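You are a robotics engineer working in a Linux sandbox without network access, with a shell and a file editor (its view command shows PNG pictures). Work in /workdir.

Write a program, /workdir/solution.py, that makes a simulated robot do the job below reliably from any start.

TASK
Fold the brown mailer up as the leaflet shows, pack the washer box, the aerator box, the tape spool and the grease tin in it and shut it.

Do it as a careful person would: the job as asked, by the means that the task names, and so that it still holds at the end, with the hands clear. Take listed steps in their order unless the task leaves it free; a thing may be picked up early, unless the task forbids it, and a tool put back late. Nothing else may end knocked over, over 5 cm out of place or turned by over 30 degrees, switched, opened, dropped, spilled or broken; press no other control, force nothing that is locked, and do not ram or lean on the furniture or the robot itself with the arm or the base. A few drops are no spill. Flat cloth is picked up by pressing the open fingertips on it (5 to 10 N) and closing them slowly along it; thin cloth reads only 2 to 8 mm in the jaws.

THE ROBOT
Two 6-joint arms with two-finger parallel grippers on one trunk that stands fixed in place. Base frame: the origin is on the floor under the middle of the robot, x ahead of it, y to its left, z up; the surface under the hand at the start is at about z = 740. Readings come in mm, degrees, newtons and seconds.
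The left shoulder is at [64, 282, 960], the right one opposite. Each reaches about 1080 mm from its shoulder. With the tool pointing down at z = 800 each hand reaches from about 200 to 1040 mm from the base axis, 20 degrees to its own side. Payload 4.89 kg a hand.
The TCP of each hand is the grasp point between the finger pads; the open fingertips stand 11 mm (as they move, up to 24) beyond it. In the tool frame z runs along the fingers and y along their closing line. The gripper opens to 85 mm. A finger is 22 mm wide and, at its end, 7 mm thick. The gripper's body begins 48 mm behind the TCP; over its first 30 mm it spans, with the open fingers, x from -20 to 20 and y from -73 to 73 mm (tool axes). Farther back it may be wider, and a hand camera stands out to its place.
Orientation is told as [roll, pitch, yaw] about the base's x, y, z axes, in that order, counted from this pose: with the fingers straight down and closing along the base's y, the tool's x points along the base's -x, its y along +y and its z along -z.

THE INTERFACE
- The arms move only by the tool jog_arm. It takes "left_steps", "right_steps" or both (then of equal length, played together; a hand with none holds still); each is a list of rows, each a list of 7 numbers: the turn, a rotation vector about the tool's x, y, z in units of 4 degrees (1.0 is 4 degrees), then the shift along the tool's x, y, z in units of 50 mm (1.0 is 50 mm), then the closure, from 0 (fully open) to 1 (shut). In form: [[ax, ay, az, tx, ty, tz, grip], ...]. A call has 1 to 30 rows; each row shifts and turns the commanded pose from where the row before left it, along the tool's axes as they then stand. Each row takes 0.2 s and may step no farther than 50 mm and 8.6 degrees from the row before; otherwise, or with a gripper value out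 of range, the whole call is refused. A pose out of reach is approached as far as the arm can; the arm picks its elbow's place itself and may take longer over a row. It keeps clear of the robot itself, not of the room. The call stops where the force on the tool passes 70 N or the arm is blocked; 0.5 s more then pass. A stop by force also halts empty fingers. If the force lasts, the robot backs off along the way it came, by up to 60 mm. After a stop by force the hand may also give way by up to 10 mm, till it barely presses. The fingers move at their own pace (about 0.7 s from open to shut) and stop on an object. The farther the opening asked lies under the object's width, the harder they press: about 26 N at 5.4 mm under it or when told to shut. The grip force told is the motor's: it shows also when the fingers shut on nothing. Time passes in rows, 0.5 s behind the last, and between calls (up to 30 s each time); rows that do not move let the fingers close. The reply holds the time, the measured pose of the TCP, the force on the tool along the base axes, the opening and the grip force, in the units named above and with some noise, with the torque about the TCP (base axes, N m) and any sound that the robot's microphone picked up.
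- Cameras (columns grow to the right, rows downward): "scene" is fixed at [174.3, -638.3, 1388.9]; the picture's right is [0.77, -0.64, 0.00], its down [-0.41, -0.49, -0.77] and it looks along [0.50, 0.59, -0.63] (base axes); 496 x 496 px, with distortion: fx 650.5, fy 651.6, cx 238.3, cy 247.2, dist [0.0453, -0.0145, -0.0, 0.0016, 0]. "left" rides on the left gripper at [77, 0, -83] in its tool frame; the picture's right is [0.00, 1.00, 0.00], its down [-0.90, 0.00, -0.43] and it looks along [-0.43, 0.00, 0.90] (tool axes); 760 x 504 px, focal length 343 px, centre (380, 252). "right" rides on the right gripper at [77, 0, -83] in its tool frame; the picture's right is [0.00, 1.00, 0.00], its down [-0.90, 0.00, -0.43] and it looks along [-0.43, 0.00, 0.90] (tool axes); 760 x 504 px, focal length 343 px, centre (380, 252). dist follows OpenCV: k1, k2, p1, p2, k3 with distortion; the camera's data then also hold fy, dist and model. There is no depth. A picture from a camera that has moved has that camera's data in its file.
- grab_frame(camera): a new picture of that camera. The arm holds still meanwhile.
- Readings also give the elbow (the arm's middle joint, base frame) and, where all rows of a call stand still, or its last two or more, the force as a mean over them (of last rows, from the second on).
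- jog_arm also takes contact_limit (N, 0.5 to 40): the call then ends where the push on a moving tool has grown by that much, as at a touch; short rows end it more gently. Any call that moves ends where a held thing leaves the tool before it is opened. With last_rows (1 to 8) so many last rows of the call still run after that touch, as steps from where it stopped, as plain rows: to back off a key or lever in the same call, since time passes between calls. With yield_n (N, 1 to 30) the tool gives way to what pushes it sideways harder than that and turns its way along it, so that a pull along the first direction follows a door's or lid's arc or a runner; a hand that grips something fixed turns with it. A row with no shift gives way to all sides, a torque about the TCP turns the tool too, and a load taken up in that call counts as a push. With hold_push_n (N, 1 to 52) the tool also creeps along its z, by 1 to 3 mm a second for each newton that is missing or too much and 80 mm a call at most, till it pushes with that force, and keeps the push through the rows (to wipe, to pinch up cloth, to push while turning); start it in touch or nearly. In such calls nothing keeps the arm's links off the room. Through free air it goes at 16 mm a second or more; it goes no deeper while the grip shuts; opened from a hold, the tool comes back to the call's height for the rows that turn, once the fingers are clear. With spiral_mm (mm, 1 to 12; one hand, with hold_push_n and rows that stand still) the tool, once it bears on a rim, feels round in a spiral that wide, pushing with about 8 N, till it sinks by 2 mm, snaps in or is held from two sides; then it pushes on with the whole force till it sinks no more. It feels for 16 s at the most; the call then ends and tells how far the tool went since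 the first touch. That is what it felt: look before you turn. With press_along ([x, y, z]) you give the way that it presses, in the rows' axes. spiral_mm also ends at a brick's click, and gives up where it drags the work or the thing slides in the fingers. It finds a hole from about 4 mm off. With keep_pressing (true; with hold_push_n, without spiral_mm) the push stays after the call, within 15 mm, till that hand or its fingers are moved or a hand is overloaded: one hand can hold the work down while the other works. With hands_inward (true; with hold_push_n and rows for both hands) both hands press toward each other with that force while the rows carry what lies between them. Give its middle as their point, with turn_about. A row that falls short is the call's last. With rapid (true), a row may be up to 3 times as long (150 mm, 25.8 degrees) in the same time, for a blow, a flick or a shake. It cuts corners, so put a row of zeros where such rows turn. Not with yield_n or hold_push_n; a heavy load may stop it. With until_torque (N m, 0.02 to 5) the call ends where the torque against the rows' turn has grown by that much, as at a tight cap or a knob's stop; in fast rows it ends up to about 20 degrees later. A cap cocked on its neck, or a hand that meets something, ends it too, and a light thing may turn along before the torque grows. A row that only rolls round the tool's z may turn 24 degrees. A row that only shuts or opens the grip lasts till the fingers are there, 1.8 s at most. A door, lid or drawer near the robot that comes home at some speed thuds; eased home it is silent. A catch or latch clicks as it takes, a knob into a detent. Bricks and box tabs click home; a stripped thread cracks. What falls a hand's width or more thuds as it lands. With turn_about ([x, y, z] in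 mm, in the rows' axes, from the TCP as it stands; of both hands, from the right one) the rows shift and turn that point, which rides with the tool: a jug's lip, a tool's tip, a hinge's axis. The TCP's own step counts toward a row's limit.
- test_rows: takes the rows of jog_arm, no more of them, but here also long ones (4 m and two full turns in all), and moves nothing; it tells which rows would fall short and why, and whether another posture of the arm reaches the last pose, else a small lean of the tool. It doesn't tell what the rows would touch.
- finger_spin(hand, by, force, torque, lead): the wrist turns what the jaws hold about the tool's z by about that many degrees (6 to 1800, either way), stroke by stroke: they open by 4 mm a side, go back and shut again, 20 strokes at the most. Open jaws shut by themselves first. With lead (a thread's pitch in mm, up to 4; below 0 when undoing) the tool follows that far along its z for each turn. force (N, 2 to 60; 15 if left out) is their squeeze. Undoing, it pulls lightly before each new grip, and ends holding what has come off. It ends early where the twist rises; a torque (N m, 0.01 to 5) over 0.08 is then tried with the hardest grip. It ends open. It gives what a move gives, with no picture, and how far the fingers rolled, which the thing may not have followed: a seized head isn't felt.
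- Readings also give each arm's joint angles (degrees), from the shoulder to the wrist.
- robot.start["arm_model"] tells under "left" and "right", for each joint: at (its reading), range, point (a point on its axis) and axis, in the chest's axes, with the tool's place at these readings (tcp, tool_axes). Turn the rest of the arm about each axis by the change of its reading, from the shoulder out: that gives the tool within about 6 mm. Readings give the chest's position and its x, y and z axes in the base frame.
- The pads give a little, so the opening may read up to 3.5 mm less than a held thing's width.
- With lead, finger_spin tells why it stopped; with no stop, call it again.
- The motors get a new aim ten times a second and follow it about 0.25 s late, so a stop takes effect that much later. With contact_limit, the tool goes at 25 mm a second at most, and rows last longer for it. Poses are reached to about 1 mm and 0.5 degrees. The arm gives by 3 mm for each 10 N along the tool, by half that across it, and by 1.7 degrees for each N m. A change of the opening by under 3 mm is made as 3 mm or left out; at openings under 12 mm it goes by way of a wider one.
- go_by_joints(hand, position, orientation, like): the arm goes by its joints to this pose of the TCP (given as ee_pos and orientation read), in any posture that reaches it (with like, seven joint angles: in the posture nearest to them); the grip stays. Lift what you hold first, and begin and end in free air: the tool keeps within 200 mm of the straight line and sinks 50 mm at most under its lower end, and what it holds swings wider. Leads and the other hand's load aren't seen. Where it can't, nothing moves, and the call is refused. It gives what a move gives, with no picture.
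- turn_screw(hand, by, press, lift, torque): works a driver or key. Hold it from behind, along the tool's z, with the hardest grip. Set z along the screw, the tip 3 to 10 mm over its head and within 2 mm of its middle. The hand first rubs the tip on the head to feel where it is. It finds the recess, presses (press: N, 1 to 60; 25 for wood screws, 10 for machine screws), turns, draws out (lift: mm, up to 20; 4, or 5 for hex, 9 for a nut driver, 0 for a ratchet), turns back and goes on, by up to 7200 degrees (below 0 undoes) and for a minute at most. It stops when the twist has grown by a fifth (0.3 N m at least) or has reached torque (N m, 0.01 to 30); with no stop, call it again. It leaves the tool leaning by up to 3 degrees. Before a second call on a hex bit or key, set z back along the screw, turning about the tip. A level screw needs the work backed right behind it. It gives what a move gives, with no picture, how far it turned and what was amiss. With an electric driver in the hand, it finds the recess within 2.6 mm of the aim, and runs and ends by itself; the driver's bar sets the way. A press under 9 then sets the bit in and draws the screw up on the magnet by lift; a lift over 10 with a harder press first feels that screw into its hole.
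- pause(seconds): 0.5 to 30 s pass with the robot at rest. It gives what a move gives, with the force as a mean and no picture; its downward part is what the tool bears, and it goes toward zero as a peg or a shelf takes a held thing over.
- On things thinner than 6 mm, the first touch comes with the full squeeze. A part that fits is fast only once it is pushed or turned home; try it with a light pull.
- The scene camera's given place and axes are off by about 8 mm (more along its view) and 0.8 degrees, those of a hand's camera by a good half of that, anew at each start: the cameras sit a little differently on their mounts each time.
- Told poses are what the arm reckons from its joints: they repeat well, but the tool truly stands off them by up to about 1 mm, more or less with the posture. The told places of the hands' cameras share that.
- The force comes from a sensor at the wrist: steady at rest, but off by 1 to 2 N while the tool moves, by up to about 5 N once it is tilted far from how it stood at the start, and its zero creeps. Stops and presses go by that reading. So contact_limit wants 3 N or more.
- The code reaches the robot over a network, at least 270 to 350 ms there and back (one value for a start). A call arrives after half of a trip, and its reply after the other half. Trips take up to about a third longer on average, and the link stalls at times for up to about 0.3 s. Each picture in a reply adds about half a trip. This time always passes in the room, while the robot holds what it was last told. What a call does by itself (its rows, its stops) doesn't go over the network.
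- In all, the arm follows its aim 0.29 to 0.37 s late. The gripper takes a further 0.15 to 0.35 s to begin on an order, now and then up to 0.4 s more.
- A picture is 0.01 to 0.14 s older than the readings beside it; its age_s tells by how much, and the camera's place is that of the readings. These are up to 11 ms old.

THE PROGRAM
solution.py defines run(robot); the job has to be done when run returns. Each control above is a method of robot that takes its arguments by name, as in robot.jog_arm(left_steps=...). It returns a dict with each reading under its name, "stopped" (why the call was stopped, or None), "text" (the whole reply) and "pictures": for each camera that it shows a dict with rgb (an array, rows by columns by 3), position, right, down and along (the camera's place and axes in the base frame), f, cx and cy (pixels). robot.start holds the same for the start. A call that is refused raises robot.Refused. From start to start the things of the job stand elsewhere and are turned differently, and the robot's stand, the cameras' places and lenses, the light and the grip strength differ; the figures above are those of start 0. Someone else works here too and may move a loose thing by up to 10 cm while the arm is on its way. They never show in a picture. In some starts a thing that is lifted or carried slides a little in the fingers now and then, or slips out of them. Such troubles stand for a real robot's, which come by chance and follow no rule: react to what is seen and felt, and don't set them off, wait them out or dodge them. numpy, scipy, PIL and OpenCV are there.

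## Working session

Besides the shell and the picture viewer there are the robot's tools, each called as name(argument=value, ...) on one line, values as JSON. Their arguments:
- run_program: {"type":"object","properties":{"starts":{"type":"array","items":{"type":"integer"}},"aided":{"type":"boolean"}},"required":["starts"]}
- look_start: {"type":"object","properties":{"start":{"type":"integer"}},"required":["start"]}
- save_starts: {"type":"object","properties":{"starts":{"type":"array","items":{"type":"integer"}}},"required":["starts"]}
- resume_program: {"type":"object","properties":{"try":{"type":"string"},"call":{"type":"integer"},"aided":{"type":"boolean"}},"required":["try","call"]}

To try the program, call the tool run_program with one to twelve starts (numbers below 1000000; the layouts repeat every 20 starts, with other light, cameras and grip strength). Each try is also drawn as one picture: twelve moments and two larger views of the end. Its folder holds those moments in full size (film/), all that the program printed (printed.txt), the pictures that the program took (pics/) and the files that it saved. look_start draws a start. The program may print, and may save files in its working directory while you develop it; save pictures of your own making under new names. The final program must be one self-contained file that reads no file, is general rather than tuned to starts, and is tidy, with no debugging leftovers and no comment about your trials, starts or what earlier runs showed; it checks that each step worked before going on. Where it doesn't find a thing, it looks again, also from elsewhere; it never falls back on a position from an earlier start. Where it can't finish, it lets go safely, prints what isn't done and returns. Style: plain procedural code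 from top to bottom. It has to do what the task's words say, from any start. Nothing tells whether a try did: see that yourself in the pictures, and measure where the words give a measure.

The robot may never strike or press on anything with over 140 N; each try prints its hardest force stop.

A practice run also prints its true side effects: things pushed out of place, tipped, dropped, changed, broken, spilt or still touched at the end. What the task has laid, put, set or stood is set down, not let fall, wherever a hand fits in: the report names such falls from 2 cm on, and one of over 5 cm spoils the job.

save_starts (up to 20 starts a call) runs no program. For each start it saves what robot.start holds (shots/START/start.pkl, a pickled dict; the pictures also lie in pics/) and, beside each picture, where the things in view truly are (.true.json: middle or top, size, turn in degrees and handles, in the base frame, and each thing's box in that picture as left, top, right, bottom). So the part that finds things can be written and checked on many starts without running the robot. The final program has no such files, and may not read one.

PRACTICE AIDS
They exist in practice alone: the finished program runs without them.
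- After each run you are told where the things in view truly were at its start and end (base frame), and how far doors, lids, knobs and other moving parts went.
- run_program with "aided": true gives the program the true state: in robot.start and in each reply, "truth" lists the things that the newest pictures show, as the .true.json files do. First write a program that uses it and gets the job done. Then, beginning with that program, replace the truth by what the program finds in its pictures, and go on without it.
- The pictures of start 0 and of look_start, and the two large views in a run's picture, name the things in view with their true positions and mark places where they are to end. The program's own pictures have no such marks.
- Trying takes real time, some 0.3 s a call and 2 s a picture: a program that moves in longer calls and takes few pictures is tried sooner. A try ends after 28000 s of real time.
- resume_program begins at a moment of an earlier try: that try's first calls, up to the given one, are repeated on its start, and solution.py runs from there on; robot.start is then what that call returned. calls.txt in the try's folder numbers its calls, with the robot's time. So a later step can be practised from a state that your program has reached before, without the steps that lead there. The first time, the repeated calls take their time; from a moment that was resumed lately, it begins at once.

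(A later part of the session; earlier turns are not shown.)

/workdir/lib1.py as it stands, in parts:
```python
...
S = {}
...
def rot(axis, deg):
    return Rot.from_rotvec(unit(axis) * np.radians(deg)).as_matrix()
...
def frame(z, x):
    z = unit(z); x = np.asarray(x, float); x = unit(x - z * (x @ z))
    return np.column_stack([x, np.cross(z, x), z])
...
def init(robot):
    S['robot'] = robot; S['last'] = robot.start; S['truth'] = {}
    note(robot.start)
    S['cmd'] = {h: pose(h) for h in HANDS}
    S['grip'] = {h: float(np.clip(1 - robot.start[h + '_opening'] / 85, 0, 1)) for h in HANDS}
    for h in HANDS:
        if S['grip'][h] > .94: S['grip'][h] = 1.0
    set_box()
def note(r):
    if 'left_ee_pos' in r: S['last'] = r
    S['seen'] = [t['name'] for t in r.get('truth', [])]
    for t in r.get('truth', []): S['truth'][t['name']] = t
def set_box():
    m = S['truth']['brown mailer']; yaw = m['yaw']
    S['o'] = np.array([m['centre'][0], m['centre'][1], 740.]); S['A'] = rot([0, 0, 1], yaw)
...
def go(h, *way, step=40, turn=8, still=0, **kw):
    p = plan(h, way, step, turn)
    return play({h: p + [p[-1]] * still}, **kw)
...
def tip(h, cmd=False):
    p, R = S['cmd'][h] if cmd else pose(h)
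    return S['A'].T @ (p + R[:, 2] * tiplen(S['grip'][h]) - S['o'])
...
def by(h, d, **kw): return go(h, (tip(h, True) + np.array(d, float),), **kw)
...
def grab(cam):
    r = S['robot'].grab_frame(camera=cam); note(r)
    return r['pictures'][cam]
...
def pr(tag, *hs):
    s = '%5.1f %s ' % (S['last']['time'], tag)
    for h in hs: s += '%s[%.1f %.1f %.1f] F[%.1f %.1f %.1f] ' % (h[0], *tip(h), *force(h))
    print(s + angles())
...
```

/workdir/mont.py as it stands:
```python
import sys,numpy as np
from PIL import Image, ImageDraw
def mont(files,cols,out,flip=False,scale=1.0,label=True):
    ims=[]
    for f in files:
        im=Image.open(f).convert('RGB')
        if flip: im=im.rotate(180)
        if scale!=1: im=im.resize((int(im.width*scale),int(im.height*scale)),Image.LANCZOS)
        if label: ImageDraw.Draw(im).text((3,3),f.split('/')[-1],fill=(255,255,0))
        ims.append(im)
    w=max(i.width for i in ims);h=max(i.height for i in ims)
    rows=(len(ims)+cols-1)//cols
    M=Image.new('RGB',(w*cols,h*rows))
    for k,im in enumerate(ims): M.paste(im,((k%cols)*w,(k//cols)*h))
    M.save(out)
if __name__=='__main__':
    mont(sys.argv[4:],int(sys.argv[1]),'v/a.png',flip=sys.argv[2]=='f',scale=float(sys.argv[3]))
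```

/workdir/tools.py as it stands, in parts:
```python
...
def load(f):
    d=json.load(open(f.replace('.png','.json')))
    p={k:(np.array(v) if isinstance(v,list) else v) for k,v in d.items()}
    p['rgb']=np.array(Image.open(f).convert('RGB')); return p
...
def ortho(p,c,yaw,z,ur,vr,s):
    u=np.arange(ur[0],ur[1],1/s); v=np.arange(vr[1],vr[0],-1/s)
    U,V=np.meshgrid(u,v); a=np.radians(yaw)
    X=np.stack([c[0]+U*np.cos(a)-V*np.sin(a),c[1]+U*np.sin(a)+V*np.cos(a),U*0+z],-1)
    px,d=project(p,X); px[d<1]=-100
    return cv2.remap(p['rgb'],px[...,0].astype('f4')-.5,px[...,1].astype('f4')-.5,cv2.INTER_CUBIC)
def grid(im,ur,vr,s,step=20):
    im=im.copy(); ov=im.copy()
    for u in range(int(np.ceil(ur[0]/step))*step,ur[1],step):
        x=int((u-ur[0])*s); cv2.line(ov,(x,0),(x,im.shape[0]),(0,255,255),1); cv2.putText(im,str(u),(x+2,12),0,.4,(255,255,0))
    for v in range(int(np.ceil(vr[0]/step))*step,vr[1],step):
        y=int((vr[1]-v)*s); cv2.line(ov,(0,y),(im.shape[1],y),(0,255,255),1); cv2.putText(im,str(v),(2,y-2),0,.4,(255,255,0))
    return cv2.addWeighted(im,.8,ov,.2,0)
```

View /workdir/runs/003_start12/pics/018_left.png

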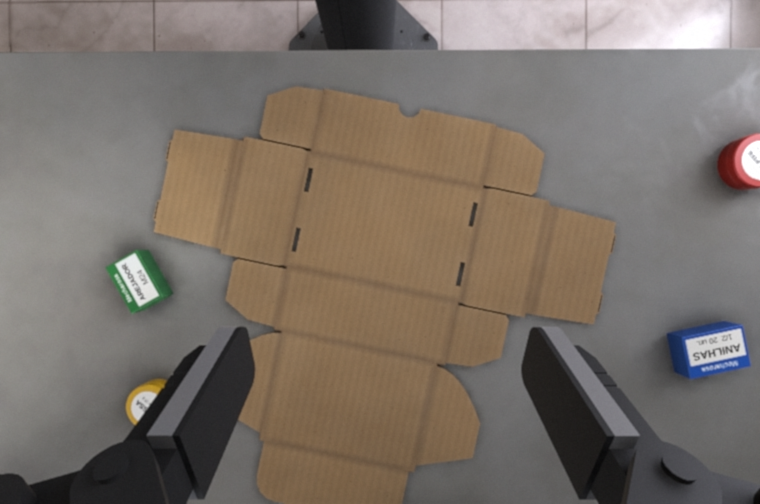

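```bash
cd /workdir && python3 mont.py 4 n 0.5 runs/003_start12/pics/0{04,06,09,11,13,16,21,23,26,28,30,33,35,38}_left.png; cat e7.py; tail -30 runs/012_start12/printed.txt
```

```text
def fw(): return S['truth']['brown mailer front wall']['now']
def run(robot):
    init(robot)
    xe = {521: 365, 504: 325}[int(S['o'][0])]
    RLc = frame([0, 0, -1], [-1, 0, 0]); RRc = frame([0, 0, -1], [1, 0, 0])
    c = np.array([140 + 11, -59 - 7, 0.]); m = np.array([1, -1, 0.]); up = np.array([0, 0, 1.])
    go2([(-(c + 5 * m) + 60 * up, RLc, 1), (-(c + 5 * m) + 6 * up,)], [(c + 5 * m + 60 * up, RRc, 1), (c + 5 * m + 6 * up,)], step=30)
    go2([(-(c + 5 * m) - 2 * up,), (-c - 2 * up,)], [(c + 5 * m - 2 * up,), (c - 2 * up,)], step=2); pr('caged', 'left', 'right')
    grab('scene')
    S['o'] = np.array([xe + 60., 0, 740]); S['A'] = rot([0, 0, 1], -90)
    go2([(-c - 2 * up, RLc)], [(c - 2 * up, RRc)], step=8); pr('moved', 'left', 'right')
    go2([(-(c + 5 * m) + .7 * up,), (-(c + 5 * m) + 70 * up,)], [(c + 5 * m + .7 * up,), (c + 5 * m + 70 * up,)]); set_box()
    RL = frame([sind(20), 0, -cosd(20)], [0, -1, 0])
    H = np.array([0, -56.5, 1.5])
    def hand(a, lean, w, depth=25):
        R = frame([0, sind(lean), -cosd(lean)], [1, 0, 0])
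        e = H + [45, 0, 0] + rot([1, 0, 0], -a) @ [0, -63, -1.5]
        return (e + R[:, 2] * depth + np.array([0, cosd(lean), sind(lean)]) * w / 2, R, 1 - w / 85)
    go2([([-50, 35, 30], RL, 1), ([-50, 35, 7], RL, 1)], [(hand(0, 40, 60)[0] + [0, -30, 70], *hand(0, 40, 60)[1:])])
    press('left', 15); pr('press', 'left')
    t, R, g = hand(0, 40, 60)
    go('right', (t + [0, -28, -10], R, g), (t + [0, 0, -10], R, g), step=20); pr('under', 'right')
    go('right', *[hand(a, 40, 60) for a in range(0, 71, 7)], step=10, still=2); pr('lifted', 'right')
    t = tip('right', True)
    go('right', (t + [0, -55, -15],), (t + [0, -75, 50],), step=20); pr('  free')
    RR = frame([0, 0, -1], [1, 0, 0])
    def at(a, r=50):
        if a < 90: return (H + [45, -7, -13] + rot([1, 0, 0], -a) @ [0, -63, -1.5], RR, 1)
        return (H + [45, -7, 0] + rot([1, 0, 0], -a) @ [0, -r, -1.5], RR, 1)
    go('right', (at(25)[0] + [0, -10, 60], RR, 1), (at(25)[0] + [0, -10, 0],))
    a0 = 30
    for top, hold in [(90, 0), (90, 12), (120, 0), (150, 0), (170, 0)]:
        go('right', *[at(a) for a in np.linspace(a0, top, 9)], step=16, still=2); pr('pushed %d' % top, 'right')
        if hold: note(robot.pause(seconds=hold)); pr('  held', 'right')
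        a0 = .6 * (top - 14) - 20
        go('right', *[at(a) for a in np.linspace(top, a0, 8)], step=25); pr('  free', 'right')
    note(robot.pause(seconds=10)); pr('  10 s')
    by('right', [0, -20, 80])
    grab('scene')
  6.5 caged l[-151.8 67.0 0.2] F[-1.4 1.0 4.1] r[151.1 -66.7 0.2] F[3.5 -2.4 6.1]  | box 504 53 741 y-102 t0
 11.9 moved l[-150.9 67.1 0.2] F[-0.3 3.3 6.2] r[150.9 -66.2 -2.2] F[-0.5 0.0 -0.6]  | box 427 -11 742 y-75 t0
 19.4 press l[-49.2 35.5 3.3] F[-2.9 -4.0 15.8]  | box 427 -11 741 y-75 t0
 22.1 under r[44.8 -88.4 -10.5] F[-1.5 -17.5 2.8]  | box 427 -11 741 y-75 t0
 26.3 lifted r[44.9 -41.5 59.8] F[1.6 0.5 -1.9] FW=59 | box 440 -11 742 y-69 t0
 28.7   free FW=28 | box 439 -11 741 y-69 t0
 34.2 pushed 90 r[44.6 -65.4 51.8] F[0.9 0.3 -0.1] FW=28 | box 439 -11 741 y-69 t0
 36.8   free r[45.0 -121.9 14.6] F[0.8 -0.6 -0.7] FW=28 | box 438 -11 741 y-69 t0
 40.0 pushed 90 r[44.9 -65.6 51.3] F[0.1 0.2 0.0] FW=28 | box 438 -11 741 y-69 t0
 52.7   held r[44.8 -65.6 51.3] F[0.6 0.4 -0.1] FW=28 | box 438 -10 741 y-69 t0
 55.3   free r[44.5 -121.6 14.2] F[0.3 1.2 0.2] FW=28 | box 438 -10 741 y-69 t0
 58.5 pushed 120 r[45.0 -40.1 44.8] F[1.2 0.2 -0.5] FW=28 | box 438 -10 741 y-69 t0
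 61.0   free r[44.9 -111.0 30.4] F[0.2 0.0 1.0] FW=28 | box 438 -10 741 y-69 t0
 64.2 pushed 150 r[45.3 -21.6 27.5] F[0.5 0.5 -1.3] FW=28 | box 438 -10 741 y-69 t0
 66.8   free r[44.7 -94.8 43.0] F[0.9 0.3 0.6] FW=28 | box 438 -10 741 y-69 t0
 70.0 pushed 170 r[45.1 -15.3 11.1] F[-0.0 -0.1 -0.7] FW=28 | box 438 -10 741 y-69 t0
 72.5   free r[44.7 -83.1 48.5] F[0.3 0.2 0.7] FW=28 | box 438 -10 741 y-69 t0
 83.3   10 s FW=28 | box 438 -10 741 y-69 t0
```

View /workdir/v/a.png

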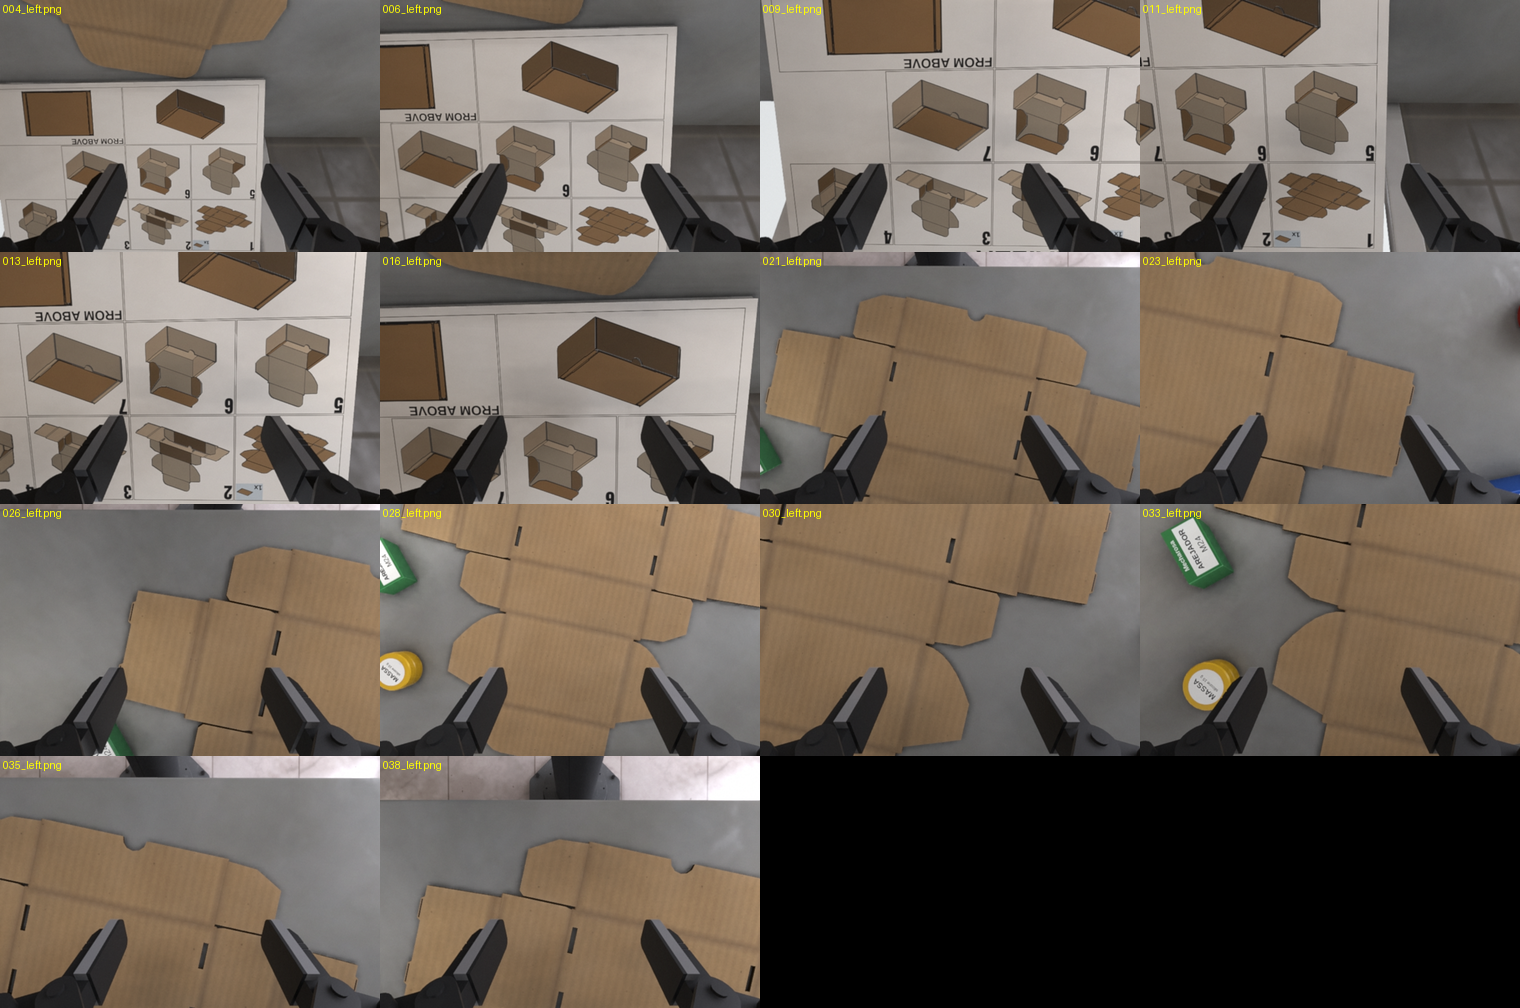

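```bash
cd /workdir && python3 mont.py 2 f 1.0 runs/003_start12/pics/0{11,13,09,16}_left.png
```

```text
(no output)
```

View /workdir/v/a.png

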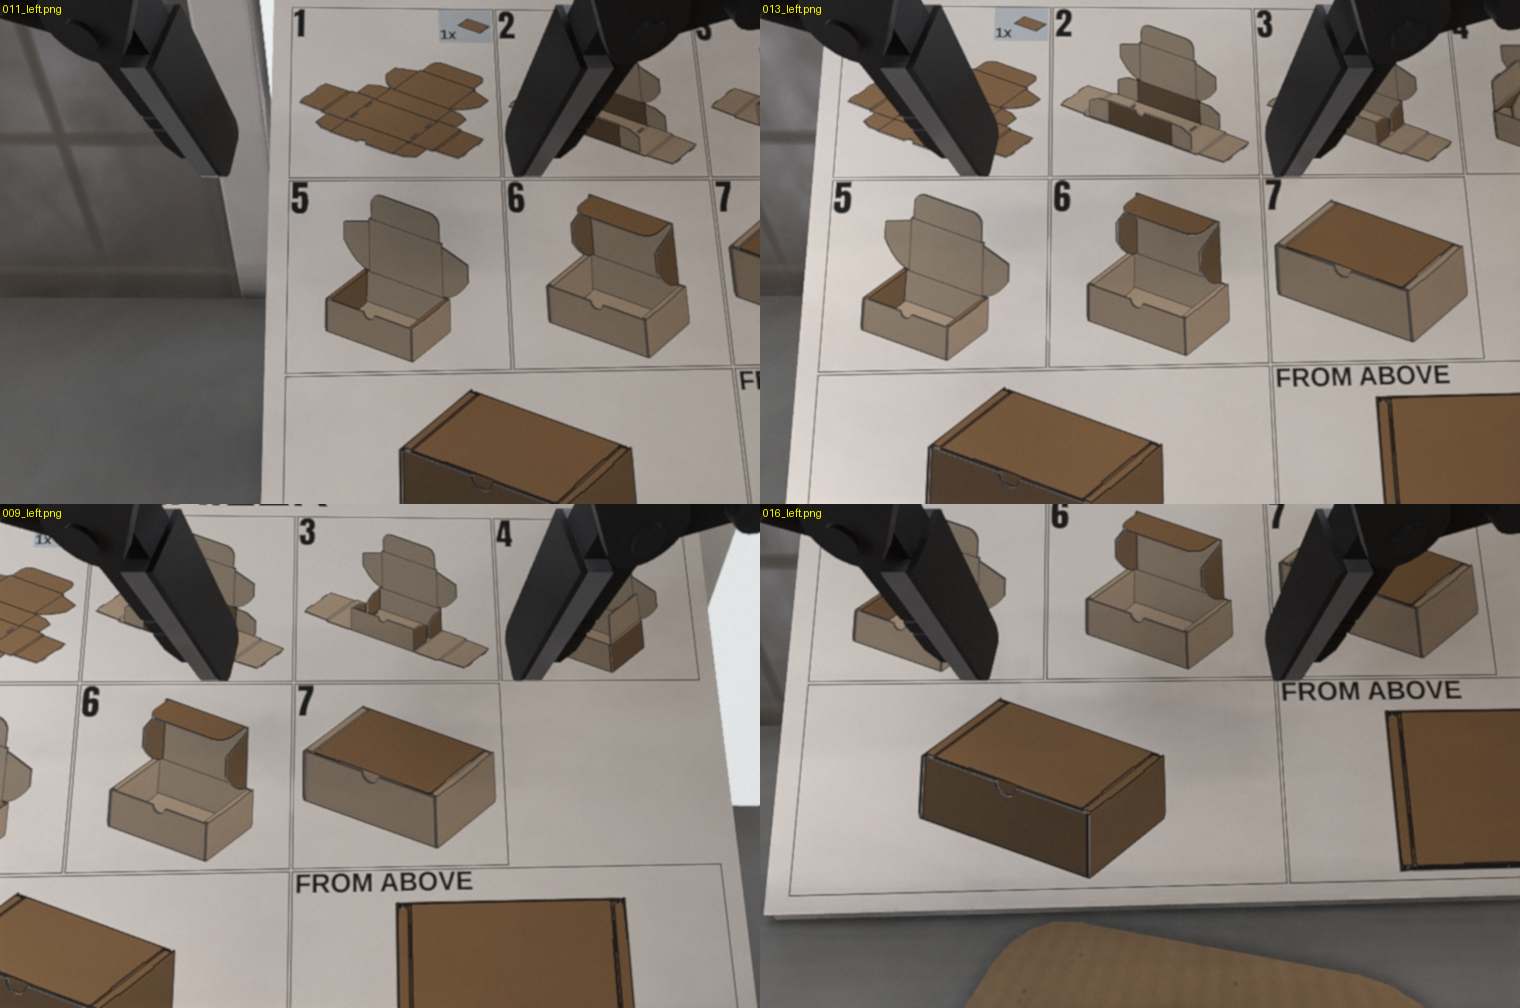

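```bash
cd /workdir && for r in 010_start14 011_start14; do echo == $r; cut -c1-150 runs/$r/printed.txt | tail -30; cut -c1-110 runs/$r/calls.txt | head -40; done
```

```text
== 010_start14
  6.0 touch l[0.5 -0.4 3.2] F[-0.5 -0.0 0.2]  | box 521 36 741 y-84 t0
  7.5 press l[0.5 -0.3 3.0] F[-1.6 -1.5 6.6]  | box 521 36 741 y-84 t0
  9.9 turn -20 l[0.3 0.2 2.9] F[-0.3 -0.7 6.0]  | box 520 36 741 y-84 t0
[-0.02, 0.05, 0.17]
 11.9 turn -6 l[0.4 0.6 3.0] F[-1.3 0.9 8.2]  | box 520 36 741 y-84 t0
[0.08, 0.0, -0.19]
 15.9 drag l[-10.5 -103.3 2.5] F[-0.1 3.2 6.1]  | box 435 35 741 y-84 t0
 20.6 press l[-50.5 30.0 3.1] F[-1.6 -4.8 20.0]  | box 435 35 741 y-84 t0
 27.1 under r[52.4 -110.7 -5.8] F[6.0 -10.7 -2.4] FW=8 | box 445 37 741 y-81 t0
 29.4 pushed 15 r[49.9 -108.5 6.3] F[0.8 -2.3 -3.5] FW=19 | box 445 37 741 y-81 t0
 31.0   back r[51.0 -110.1 -5.4] F[4.1 -9.8 1.2] FW=8 | box 446 37 741 y-81 t0
 33.7 pushed 30 r[49.7 -104.5 19.1] F[-0.3 -1.9 -2.7] FW=28 | box 446 37 741 y-81 t0
 35.7   back r[50.9 -110.3 -5.1] F[3.1 -11.1 0.8] FW=6 | box 446 37 741 y-80 t0
 39.0 pushed 45 r[49.7 -97.0 32.3] F[-1.1 1.3 -0.2] FW=9 | box 446 37 741 y-80 t0
 41.4   back r[49.5 -106.8 -2.7] F[-0.4 1.4 5.9] FW=-5 | box 446 37 743 y-80 t1
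 46.3 pushed 60 r[49.7 -88.7 43.4] F[0.3 -0.0 -0.7] FW=1 | box 446 37 741 y-80 t0
 48.0   back r[49.9 -105.2 22.3] F[0.5 0.8 0.2] FW=1 | box 446 37 741 y-80 t0
 51.6 pushed 90 r[49.9 -63.5 53.9] F[-0.8 0.5 0.5] FW=1 | box 446 36 741 y-80 t0
 53.6   back r[49.4 -105.2 22.3] F[-0.4 0.7 -0.1] FW=1 | box 446 36 741 y-80 t0
 59.4   5 s FW=1 | box 446 36 741 y-80 t0
 63.5 pushed 110 r[49.7 -45.1 54.0] F[0.4 0.8 0.2] FW=1 | box 446 36 741 y-80 t0
 65.7   back r[50.0 -103.2 26.5] F[-0.4 0.6 -0.1] FW=1 | box 446 36 741 y-80 t0
 70.3 pushed 130 r[49.6 -27.9 45.8] F[0.3 0.2 0.3] FW=1 | box 446 36 741 y-80 t0
 72.5   back r[49.7 -92.0 40.2] F[-0.6 0.7 0.0] FW=1 | box 446 36 741 y-80 t0
 78.3   5 s FW=1 | box 446 36 741 y-80 t0
 82.8 pushed 150 r[49.6 -14.9 33.2] F[0.3 0.5 0.2] FW=1 | box 446 36 741 y-80 t0
 85.0   back r[49.8 -76.6 50.3] F[0.1 0.3 0.1] FW=1 | box 446 36 741 y-80 t0
103.2   15 s FW=1 | box 445 36 741 y-80 t0
1 0.2 s grab_frame
2 4.2 s jog_arm
3 6.0 s jog_arm
4 7.5 s jog_arm
5 9.9 s jog_arm
6 11.9 s jog_arm
7 15.9 s jog_arm
8 17.0 s jog_arm
9 18.8 s jog_arm
10 20.6 s jog_arm
11 25.0 s jog_arm
12 27.1 s jog_arm
13 29.4 s jog_arm
14 31.0 s jog_arm
15 33.7 s jog_arm
16 35.7 s jog_arm
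17 39.0 s jog_arm
18 41.4 s jog_arm
19 43.8 s jog_arm
20 46.3 s jog_arm
21 48.0 s jog_arm
22 51.6 s jog_arm
23 53.6 s jog_arm
24 59.4 s pause
25 63.5 s jog_arm
26 65.7 s jog_arm
27 70.3 s jog_arm
28 72.5 s jog_arm
29 78.3 s pause
30 82.8 s jog_arm
31 85.0 s jog_arm
32 86.4 s jog_arm
33 86.7 s grab_frame
34 87.2 s grab_frame
35 103.2 s pause
== 011_start14
  5.4 caged l[-151.7 66.9 0.3] F[-0.3 -0.1 -0.4] r[151.4 -66.8 1.4] F[0.3 0.4 0.4]  | box 521 36 741 y-84 t0
  9.9 moved l[-151.3 66.5 0.5] F[-0.2 0.6 -0.9] r[151.4 -67.0 0.6] F[0.2 0.7 -0.2]  | box 435 1 742 y-89 t0
 17.0 press l[-50.2 19.2 3.2] F[-1.4 -4.1 19.6]  | box 435 1 741 y-89 t0
 19.9 under r[45.1 -80.9 -9.1] F[-0.6 1.3 -0.3]  | box 435 1 741 y-89 t0
 23.3 lifted r[45.2 -60.7 48.4] F[-0.0 -0.9 -3.8] FW=46 | box 436 1 741 y-88 t0
 28.9 pinched r[45.0 -81.2 31.5] F[0.7 4.3 0.9] FW=46 | box 438 0 741 y-87 t0
4.1
 32.4 folded 70 r[44.5 -69.2 39.3] F[-1.0 1.1 4.0] FW=66 | box 438 0 741 y-87 t0
[-0.48, -0.41, 0.25]
 34.9   free r[44.6 -82.5 30.0] F[-1.7 1.6 -1.4] FW=32 | box 438 0 741 y-87 t0
 39.7 folded 90 r[43.8 -55.8 42.3] F[-2.6 3.5 5.7] FW=86 | box 438 0 741 y-88 t0
[-0.25, -0.28, 0.27]
 42.2   free r[44.7 -71.3 36.6] F[-0.9 1.0 -0.3] FW=43 | box 438 0 741 y-88 t0
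 48.4 folded 112 r[43.9 -40.7 39.1] F[-1.6 5.1 4.4] FW=109 | box 437 1 741 y-88 t0
[0.16, -0.42, 0.17]
 50.9   free r[45.2 -57.6 39.0] F[-0.1 0.1 -0.3] FW=63 | box 437 1 741 y-88 t0
 61.7   10 s FW=63 | box 437 1 741 y-88 t0
 66.6 folded 130 r[44.0 -30.6 32.1] F[0.3 4.3 2.7] FW=128 | box 437 1 741 y-88 t0
[0.42, -0.42, -0.18]
 69.2   free r[45.2 -45.9 37.3] F[0.5 -1.2 0.2] FW=82 | box 436 1 741 y-88 t0
 74.0 unfolded 70 r[44.7 -69.4 36.7] F[-2.1 4.7 -2.7] FW=69 | box 436 1 741 y-89 t0
 77.2   free r[45.0 -57.3 39.6] F[0.8 0.5 0.4] FW=67 | box 436 1 741 y-89 t0
 83.0 tilt r[45.1 -68.8 37.7] F[-0.3 1.0 0.1] FW=71 | box 435 1 742 y-89 t0
{'brown mailer right lid wing': [705.0, -45.0, 741.0], 'brown mailer left lid wing': [607.0, 106.0, 742.0], 'brown mailer lid': [609.0, 6.0, 742.0]}
1 3.7 s jog_arm
2 5.4 s jog_arm
3 5.8 s grab_frame
4 9.9 s jog_arm
5 11.7 s jog_arm
6 15.2 s jog_arm
7 17.0 s jog_arm
8 19.9 s jog_arm
9 23.3 s jog_arm
10 27.7 s jog_arm
11 28.9 s jog_arm
12 29.2 s grab_frame
13 32.4 s jog_arm
14 34.9 s jog_arm
15 36.7 s jog_arm
16 39.7 s jog_arm
17 42.2 s jog_arm
18 44.0 s jog_arm
19 48.4 s jog_arm
20 50.9 s jog_arm
21 61.7 s pause
22 63.6 s jog_arm
23 66.6 s jog_arm
24 69.2 s jog_arm
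25 71.0 s jog_arm
26 74.0 s jog_arm
27 77.2 s jog_arm
28 79.0 s jog_arm
29 80.6 s jog_arm
30 83.0 s jog_arm
31 83.3 s grab_frame
32 83.8 s grab_frame
```

```bash
cd /workdir && cat > e8.py <<'EOF'
def run(robot):
    init(robot); grab('scene'); set_box()
    H = np.array([0, -56.5, 1.5])
    t = tip('right', True)
    go('right', (t + [0, -55, -15],), (t + [0, -75, 50],), step=25); pr('  free')
    RR = frame([0, 0, -1], [1, 0, 0])
    def at(a, r=50):
        if a < 90: return (H + [45, -7, -13] + rot([1, 0, 0], -a) @ [0, -63, -1.5], RR, 1)
        return (H + [45, -7, 0] + rot([1, 0, 0], -a) @ [0, -r, -1.5], RR, 1)
    go('right', (at(15)[0] + [0, -10, 60], RR, 1), (at(15)[0] + [0, -10, 0],))
    a0 = 20
    for top, hold in [(120, 0), (120, 10), (150, 0), (168, 0), (180, 0)]:
        go('right', *[at(a) for a in np.linspace(a0, top, 9)], step=16, still=2); pr('pushed %d' % top, 'right')
        if S['truth']['brown mailer front wall']['now'] < top - 20: return
        if hold: note(robot.pause(seconds=hold)); pr('  held', 'right')
        a0 = .6 * (top - 14) - 20
        go('right', *[at(a) for a in np.linspace(top, a0, 8)], step=25); pr('  free', 'right')
    note(robot.pause(seconds=15)); pr('  15 s')
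    by('right', [0, -20, 80])
    grab('scene')
EOF
cat lib1.py e8.py > solution.py
```

```text
(no output)
```

resume_program(try="011_start14", call=9, aided=true)

```text
start 14: the program ran to its end; ended at 86 s after 17 calls; force stops 0; side effects: parcel is still touched; picture: runs/013_start14/film.png
truly, at the start (base frame, mm): brown mailer middle [521.0, 36.0, 741.0], turned -84.0 degrees; washer box middle [528.0, 307.0, 749.0], turned -152.0 degrees; brown mailer inside top [525.0, 37.0, 743.0], turned -84.0 degrees; aerator box middle [674.0, -140.0, 749.0], turned -18.0 degrees; tape spool middle [753.0, 242.0, 748.0], turned -133.0 degrees; grease tin middle [483.0, -329.0, 748.0], turned -41.0 degrees; brown mailer right inner wall middle [541.0, -152.0, 741.0], turned to 0.0 degrees (shut 90.0, open 0.0); brown mailer right wall top middle [537.0, -118.0, 741.0], turned to 0.0 degrees (shut 90.0, open 0.0); brown mailer right outer wall middle [534.0, -83.0, 741.0], turned to -0.0 degrees (shut 90.0, open 0.0); brown mailer right front ear middle [446.0, -82.0, 741.0], turned to -0.0 degrees (shut 90.0, open 0.0); brown mailer right back ear middle [619.0, -64.0, 741.0], turned to 0.0 degrees (shut 90.0, open 0.0); brown mailer right lid wing middle [705.0, -45.0, 741.0], turned to 0.0 degrees (shut 90.0, open 0.0); brown mailer front wall middle [433.0, 27.0, 741.0], turned to 0.0 degrees (shut 90.0, open 0.0); brown mailer left lid wing middle [683.0, 155.0, 741.0], turned to 0.0 degrees (shut 90.0, open 0.0); brown mailer left inner wall middle [500.0, 224.0, 741.0], turned to 0.0 degrees (shut 90.0, open 0.0); brown mailer back wall middle [608.0, 46.0, 741.0], turned to -0.0 degrees (shut 90.0, open 0.0)
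truly, at the end (base frame, mm): brown mailer middle [439.0, 1.0, 741.0], turned -87.0 degrees; washer box middle [528.0, 307.0, 749.0], turned -152.0 degrees; brown mailer inside top [443.0, 1.0, 743.0], turned -87.0 degrees; aerator box middle [674.0, -140.0, 749.0], turned -18.0 degrees; tape spool middle [753.0, 242.0, 748.0], turned -133.0 degrees; grease tin middle [483.0, -329.0, 748.0], turned -41.0 degrees; brown mailer left outer wall middle [433.0, 121.0, 741.0], turned to 0.0 degrees (shut 90.0, open 0.0); brown mailer left back ear middle [520.0, 115.0, 742.0], turned to 0.1 degrees (shut 90.0, open 0.0); brown mailer back wall middle [527.0, 5.0, 741.0], turned to 0.0 degrees (shut 90.0, open 0.0); brown mailer front wall middle [383.0, -2.0, 773.0], turned to 90.8 degrees (shut 90.0, open 0.0); brown mailer left wall top middle [431.0, 155.0, 742.0], turned to 0.0 degrees (shut 90.0, open 0.0); brown mailer left front ear middle [361.0, 101.0, 772.0], turned to -39.7 degrees (shut 90.0, open 0.0); brown mailer left inner wall middle [429.0, 190.0, 742.0], turned to 0.0 degrees (shut 90.0, open 0.0); brown mailer right front ear middle [372.0, -107.0, 772.0], turned to -39.7 degrees (shut 90.0, open 0.0); brown mailer left lid wing middle [608.0, 110.0, 742.0], turned to 0.1 degrees (shut 90.0, open 0.0); brown mailer lid middle [613.0, 10.0, 742.0], turned to -0.0 degrees (shut 90.0, open 0.0)
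truly, parts that move: brown mailer right inner wall turns from 90 (shut) to 0 (open) degrees: 0 at the start, 0 to 0 on the way, 0 at the end; brown mailer right wall top turns from 90 (shut) to 0 (open) degrees: 0 at the start, 0 to 0 on the way, 0 at the end; brown mailer right outer wall turns from 90 (shut) to 0 (open) degrees: -0 at the start, -0 to 0.1 on the way, 0 at the end; brown mailer right front ear turns from 90 (shut) to 0 (open) degrees: -0 at the start, -78.8 to 0.1 on the way, -39.7 at the end; brown mailer right back ear turns from 90 (shut) to 0 (open) degrees: 0 at the start, 0 to 0 on the way, 0 at the end; brown mailer right lid wing turns from 90 (shut) to 0 (open) degrees: 0 at the start, 0 to 0 on the way, 0 at the end; brown mailer front wall turns from 90 (shut) to 0 (open) degrees: 0 at the start, 0 to 161.9 on the way, 90.8 at the end; brown mailer left lid wing turns from 90 (shut) to 0 (open) degrees: 0 at the start, 0 to 0.1 on the way, 0.1 at the end
 26.0   free FW=21 | box 436 1 741 y-88 t0
 31.6 pushed 120 r[44.4 -39.3 46.4] F[0.4 -2.3 0.5] FW=117 | box 438 1 741 y-87 t0
 34.2   free r[44.6 -108.6 31.9] F[0.1 1.1 0.6] FW=60 | box 438 1 741 y-87 t0
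 37.3 pushed 120 r[44.5 -38.7 46.1] F[-2.3 -2.1 0.7] FW=118 | box 438 1 741 y-87 t0
 48.2   held r[44.8 -38.6 46.2] F[-1.0 -1.4 0.6] FW=118 | box 439 1 741 y-87 t0
 50.7   free r[44.1 -108.5 31.9] F[-0.1 0.8 -0.3] FW=69 | box 439 1 741 y-87 t0
 53.9 pushed 150 r[44.1 -20.1 31.3] F[0.2 -4.7 7.3] FW=142 LFE=-14 RFE=-14 | box 439 1 741 y-87 t0
 56.5   free r[44.8 -93.2 44.7] F[0.6 0.7 0.0] FW=77 LFE=-2 RFE=-2 | box 439 1 741 y-87 t0
 59.6 pushed 168 r[44.1 -13.5 21.3] F[0.5 -5.0 16.1] FW=155 LFE=-56 RFE=-56 | box 439 1 741 y-87 t0
 62.2   free r[44.3 -82.5 48.9] F[0.9 0.4 0.0] FW=85 LFE=-32 RFE=-32 | box 439 1 741 y-87 t0
 65.4 pushed 180 r[44.3 -12.3 16.1] F[3.5 -7.5 31.0] FW=161 LFE=-78 RFE=-78 | box 439 1 741 y-87 t0
 68.0   free r[44.9 -74.4 51.0] F[0.2 0.9 -0.4] FW=90 LFE=-39 RFE=-39 | box 439 1 741 y-87 t0
 83.8   15 s FW=90 LFE=-39 RFE=-39 | box 439 1 741 y-87 t0
```

```bash
cd /workdir; ls runs/012_start12/film runs/012_start12/pics; cat runs/012_start12/calls.txt | head -8; python3 mont.py 3 n 1.0 runs/012_start12/pics/0*_scene.png
```

```text
runs/012_start12/film:
00_0s.png
01_6s.png
02_12s.png
03_18s.png
04_26s.png
05_34s.png
06_53s.png
07_58s.png
08_64s.png
09_70s.png
10_85s.png
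11_85s.png

runs/012_start12/pics:
000_left.json
000_left.png
000_right.json
000_right.png
000_scene.json
000_scene.png
004_scene.json
004_scene.png
036_scene.json
036_scene.png
1 3.9 s jog_arm
2 6.5 s jog_arm
3 6.8 s grab_frame
4 11.9 s jog_arm
5 13.6 s jog_arm
6 17.6 s jog_arm
7 19.4 s jog_arm
8 22.1 s jog_arm
```

View /workdir/runs/012_start12/film.png

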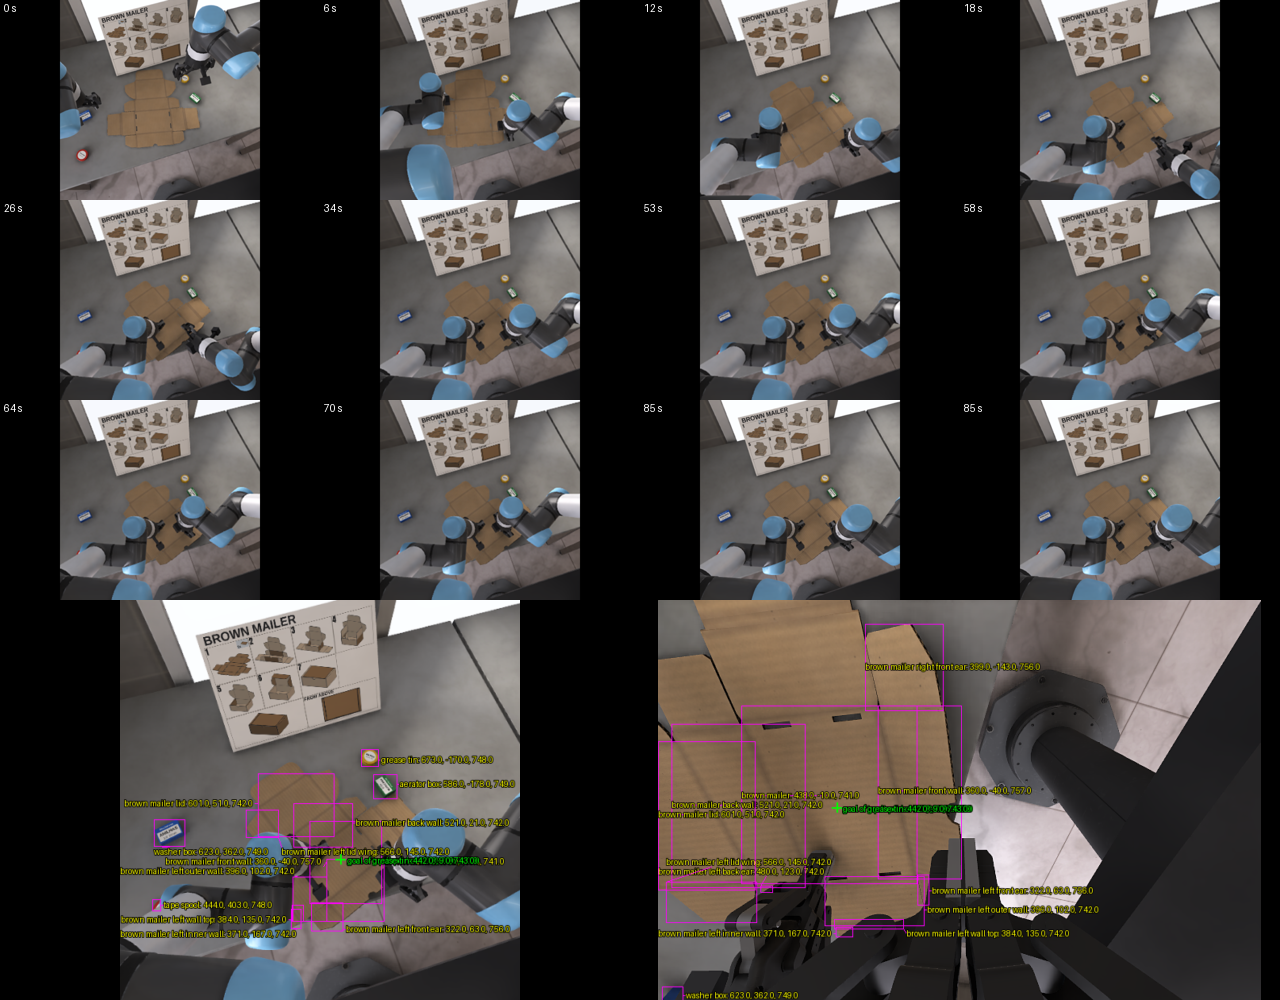

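```bash
cd /workdir && cat > g4.py <<'EOF'
import json,glob,numpy as np
acc={}
for f in glob.glob('shots/*/pics/*.true.json'):
    T=json.load(open(f))['things']; m=[t for t in T if t['name']=='brown mailer']
    if not m: continue
    m=m[0]; ys=[np.radians(m['yaw'])]
    a=ys[0]; A=np.array([[np.cos(a),np.sin(a)],[-np.sin(a),np.cos(a)]])
    for t in T:
        if 'pivot' in t:
            n=t['name'][13:]
            for k in('pivot','centre'):
                p=A@(np.array(t[k][:2])-m['centre'][:2])
                if 'left' in n: p[0]*=-1
                acc.setdefault((n.replace('left ','').replace('right ',''),k),[]).append(p)
for k in sorted(acc): print(k,np.round(np.mean(acc[k],0),1),len(acc[k]))
EOF
python3 g4.py
cat > g5.py <<'EOF'
from tools import *
p=load('runs/003_start12/pics/018_left.png')
im=ortho(p,[504,53],-102,743,(-240,240),(-135,300),2.4)
Image.fromarray(grid(im,(-240,240),(-135,300),2.4)).save('v/a.png')
EOF
python3 g5.py
```

```text
('back ear', 'centre') [109.9  86.7] 75
('back ear', 'pivot') [84.8 88.8] 75
('back wall', 'centre') [-0.3 88.2] 30
('back wall', 'pivot') [ 0.  56.7] 30
('front ear', 'centre') [109.9 -86.7] 78
('front ear', 'pivot') [ 84.9 -88.8] 78
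('front wall', 'centre') [ -0.2 -87.7] 30
('front wall', 'pivot') [ -0.4 -56.5] 30
('inner wall', 'centre') [189.1  -0.2] 90
('inner wall', 'pivot') [158.  -0.] 90
('lid', 'centre') [  0.3 174.5] 33
('lid', 'pivot') [ -0.  119.5] 33
('lid wing', 'centre') [100.1 174.8] 66
('lid wing', 'pivot') [ 77.  172.9] 66
('outer wall', 'centre') [ 1.2e+02 -1.0e-01] 87
('outer wall', 'pivot') [88.3 -0.1] 87
('tuck flap', 'centre') [-2.000e-01  2.572e+02] 24
('tuck flap', 'pivot') [-1.000e-01  2.291e+02] 24
('wall top', 'centre') [ 1.548e+02 -1.000e-01] 87
('wall top', 'pivot') [ 1.513e+02 -1.000e-01] 87
```

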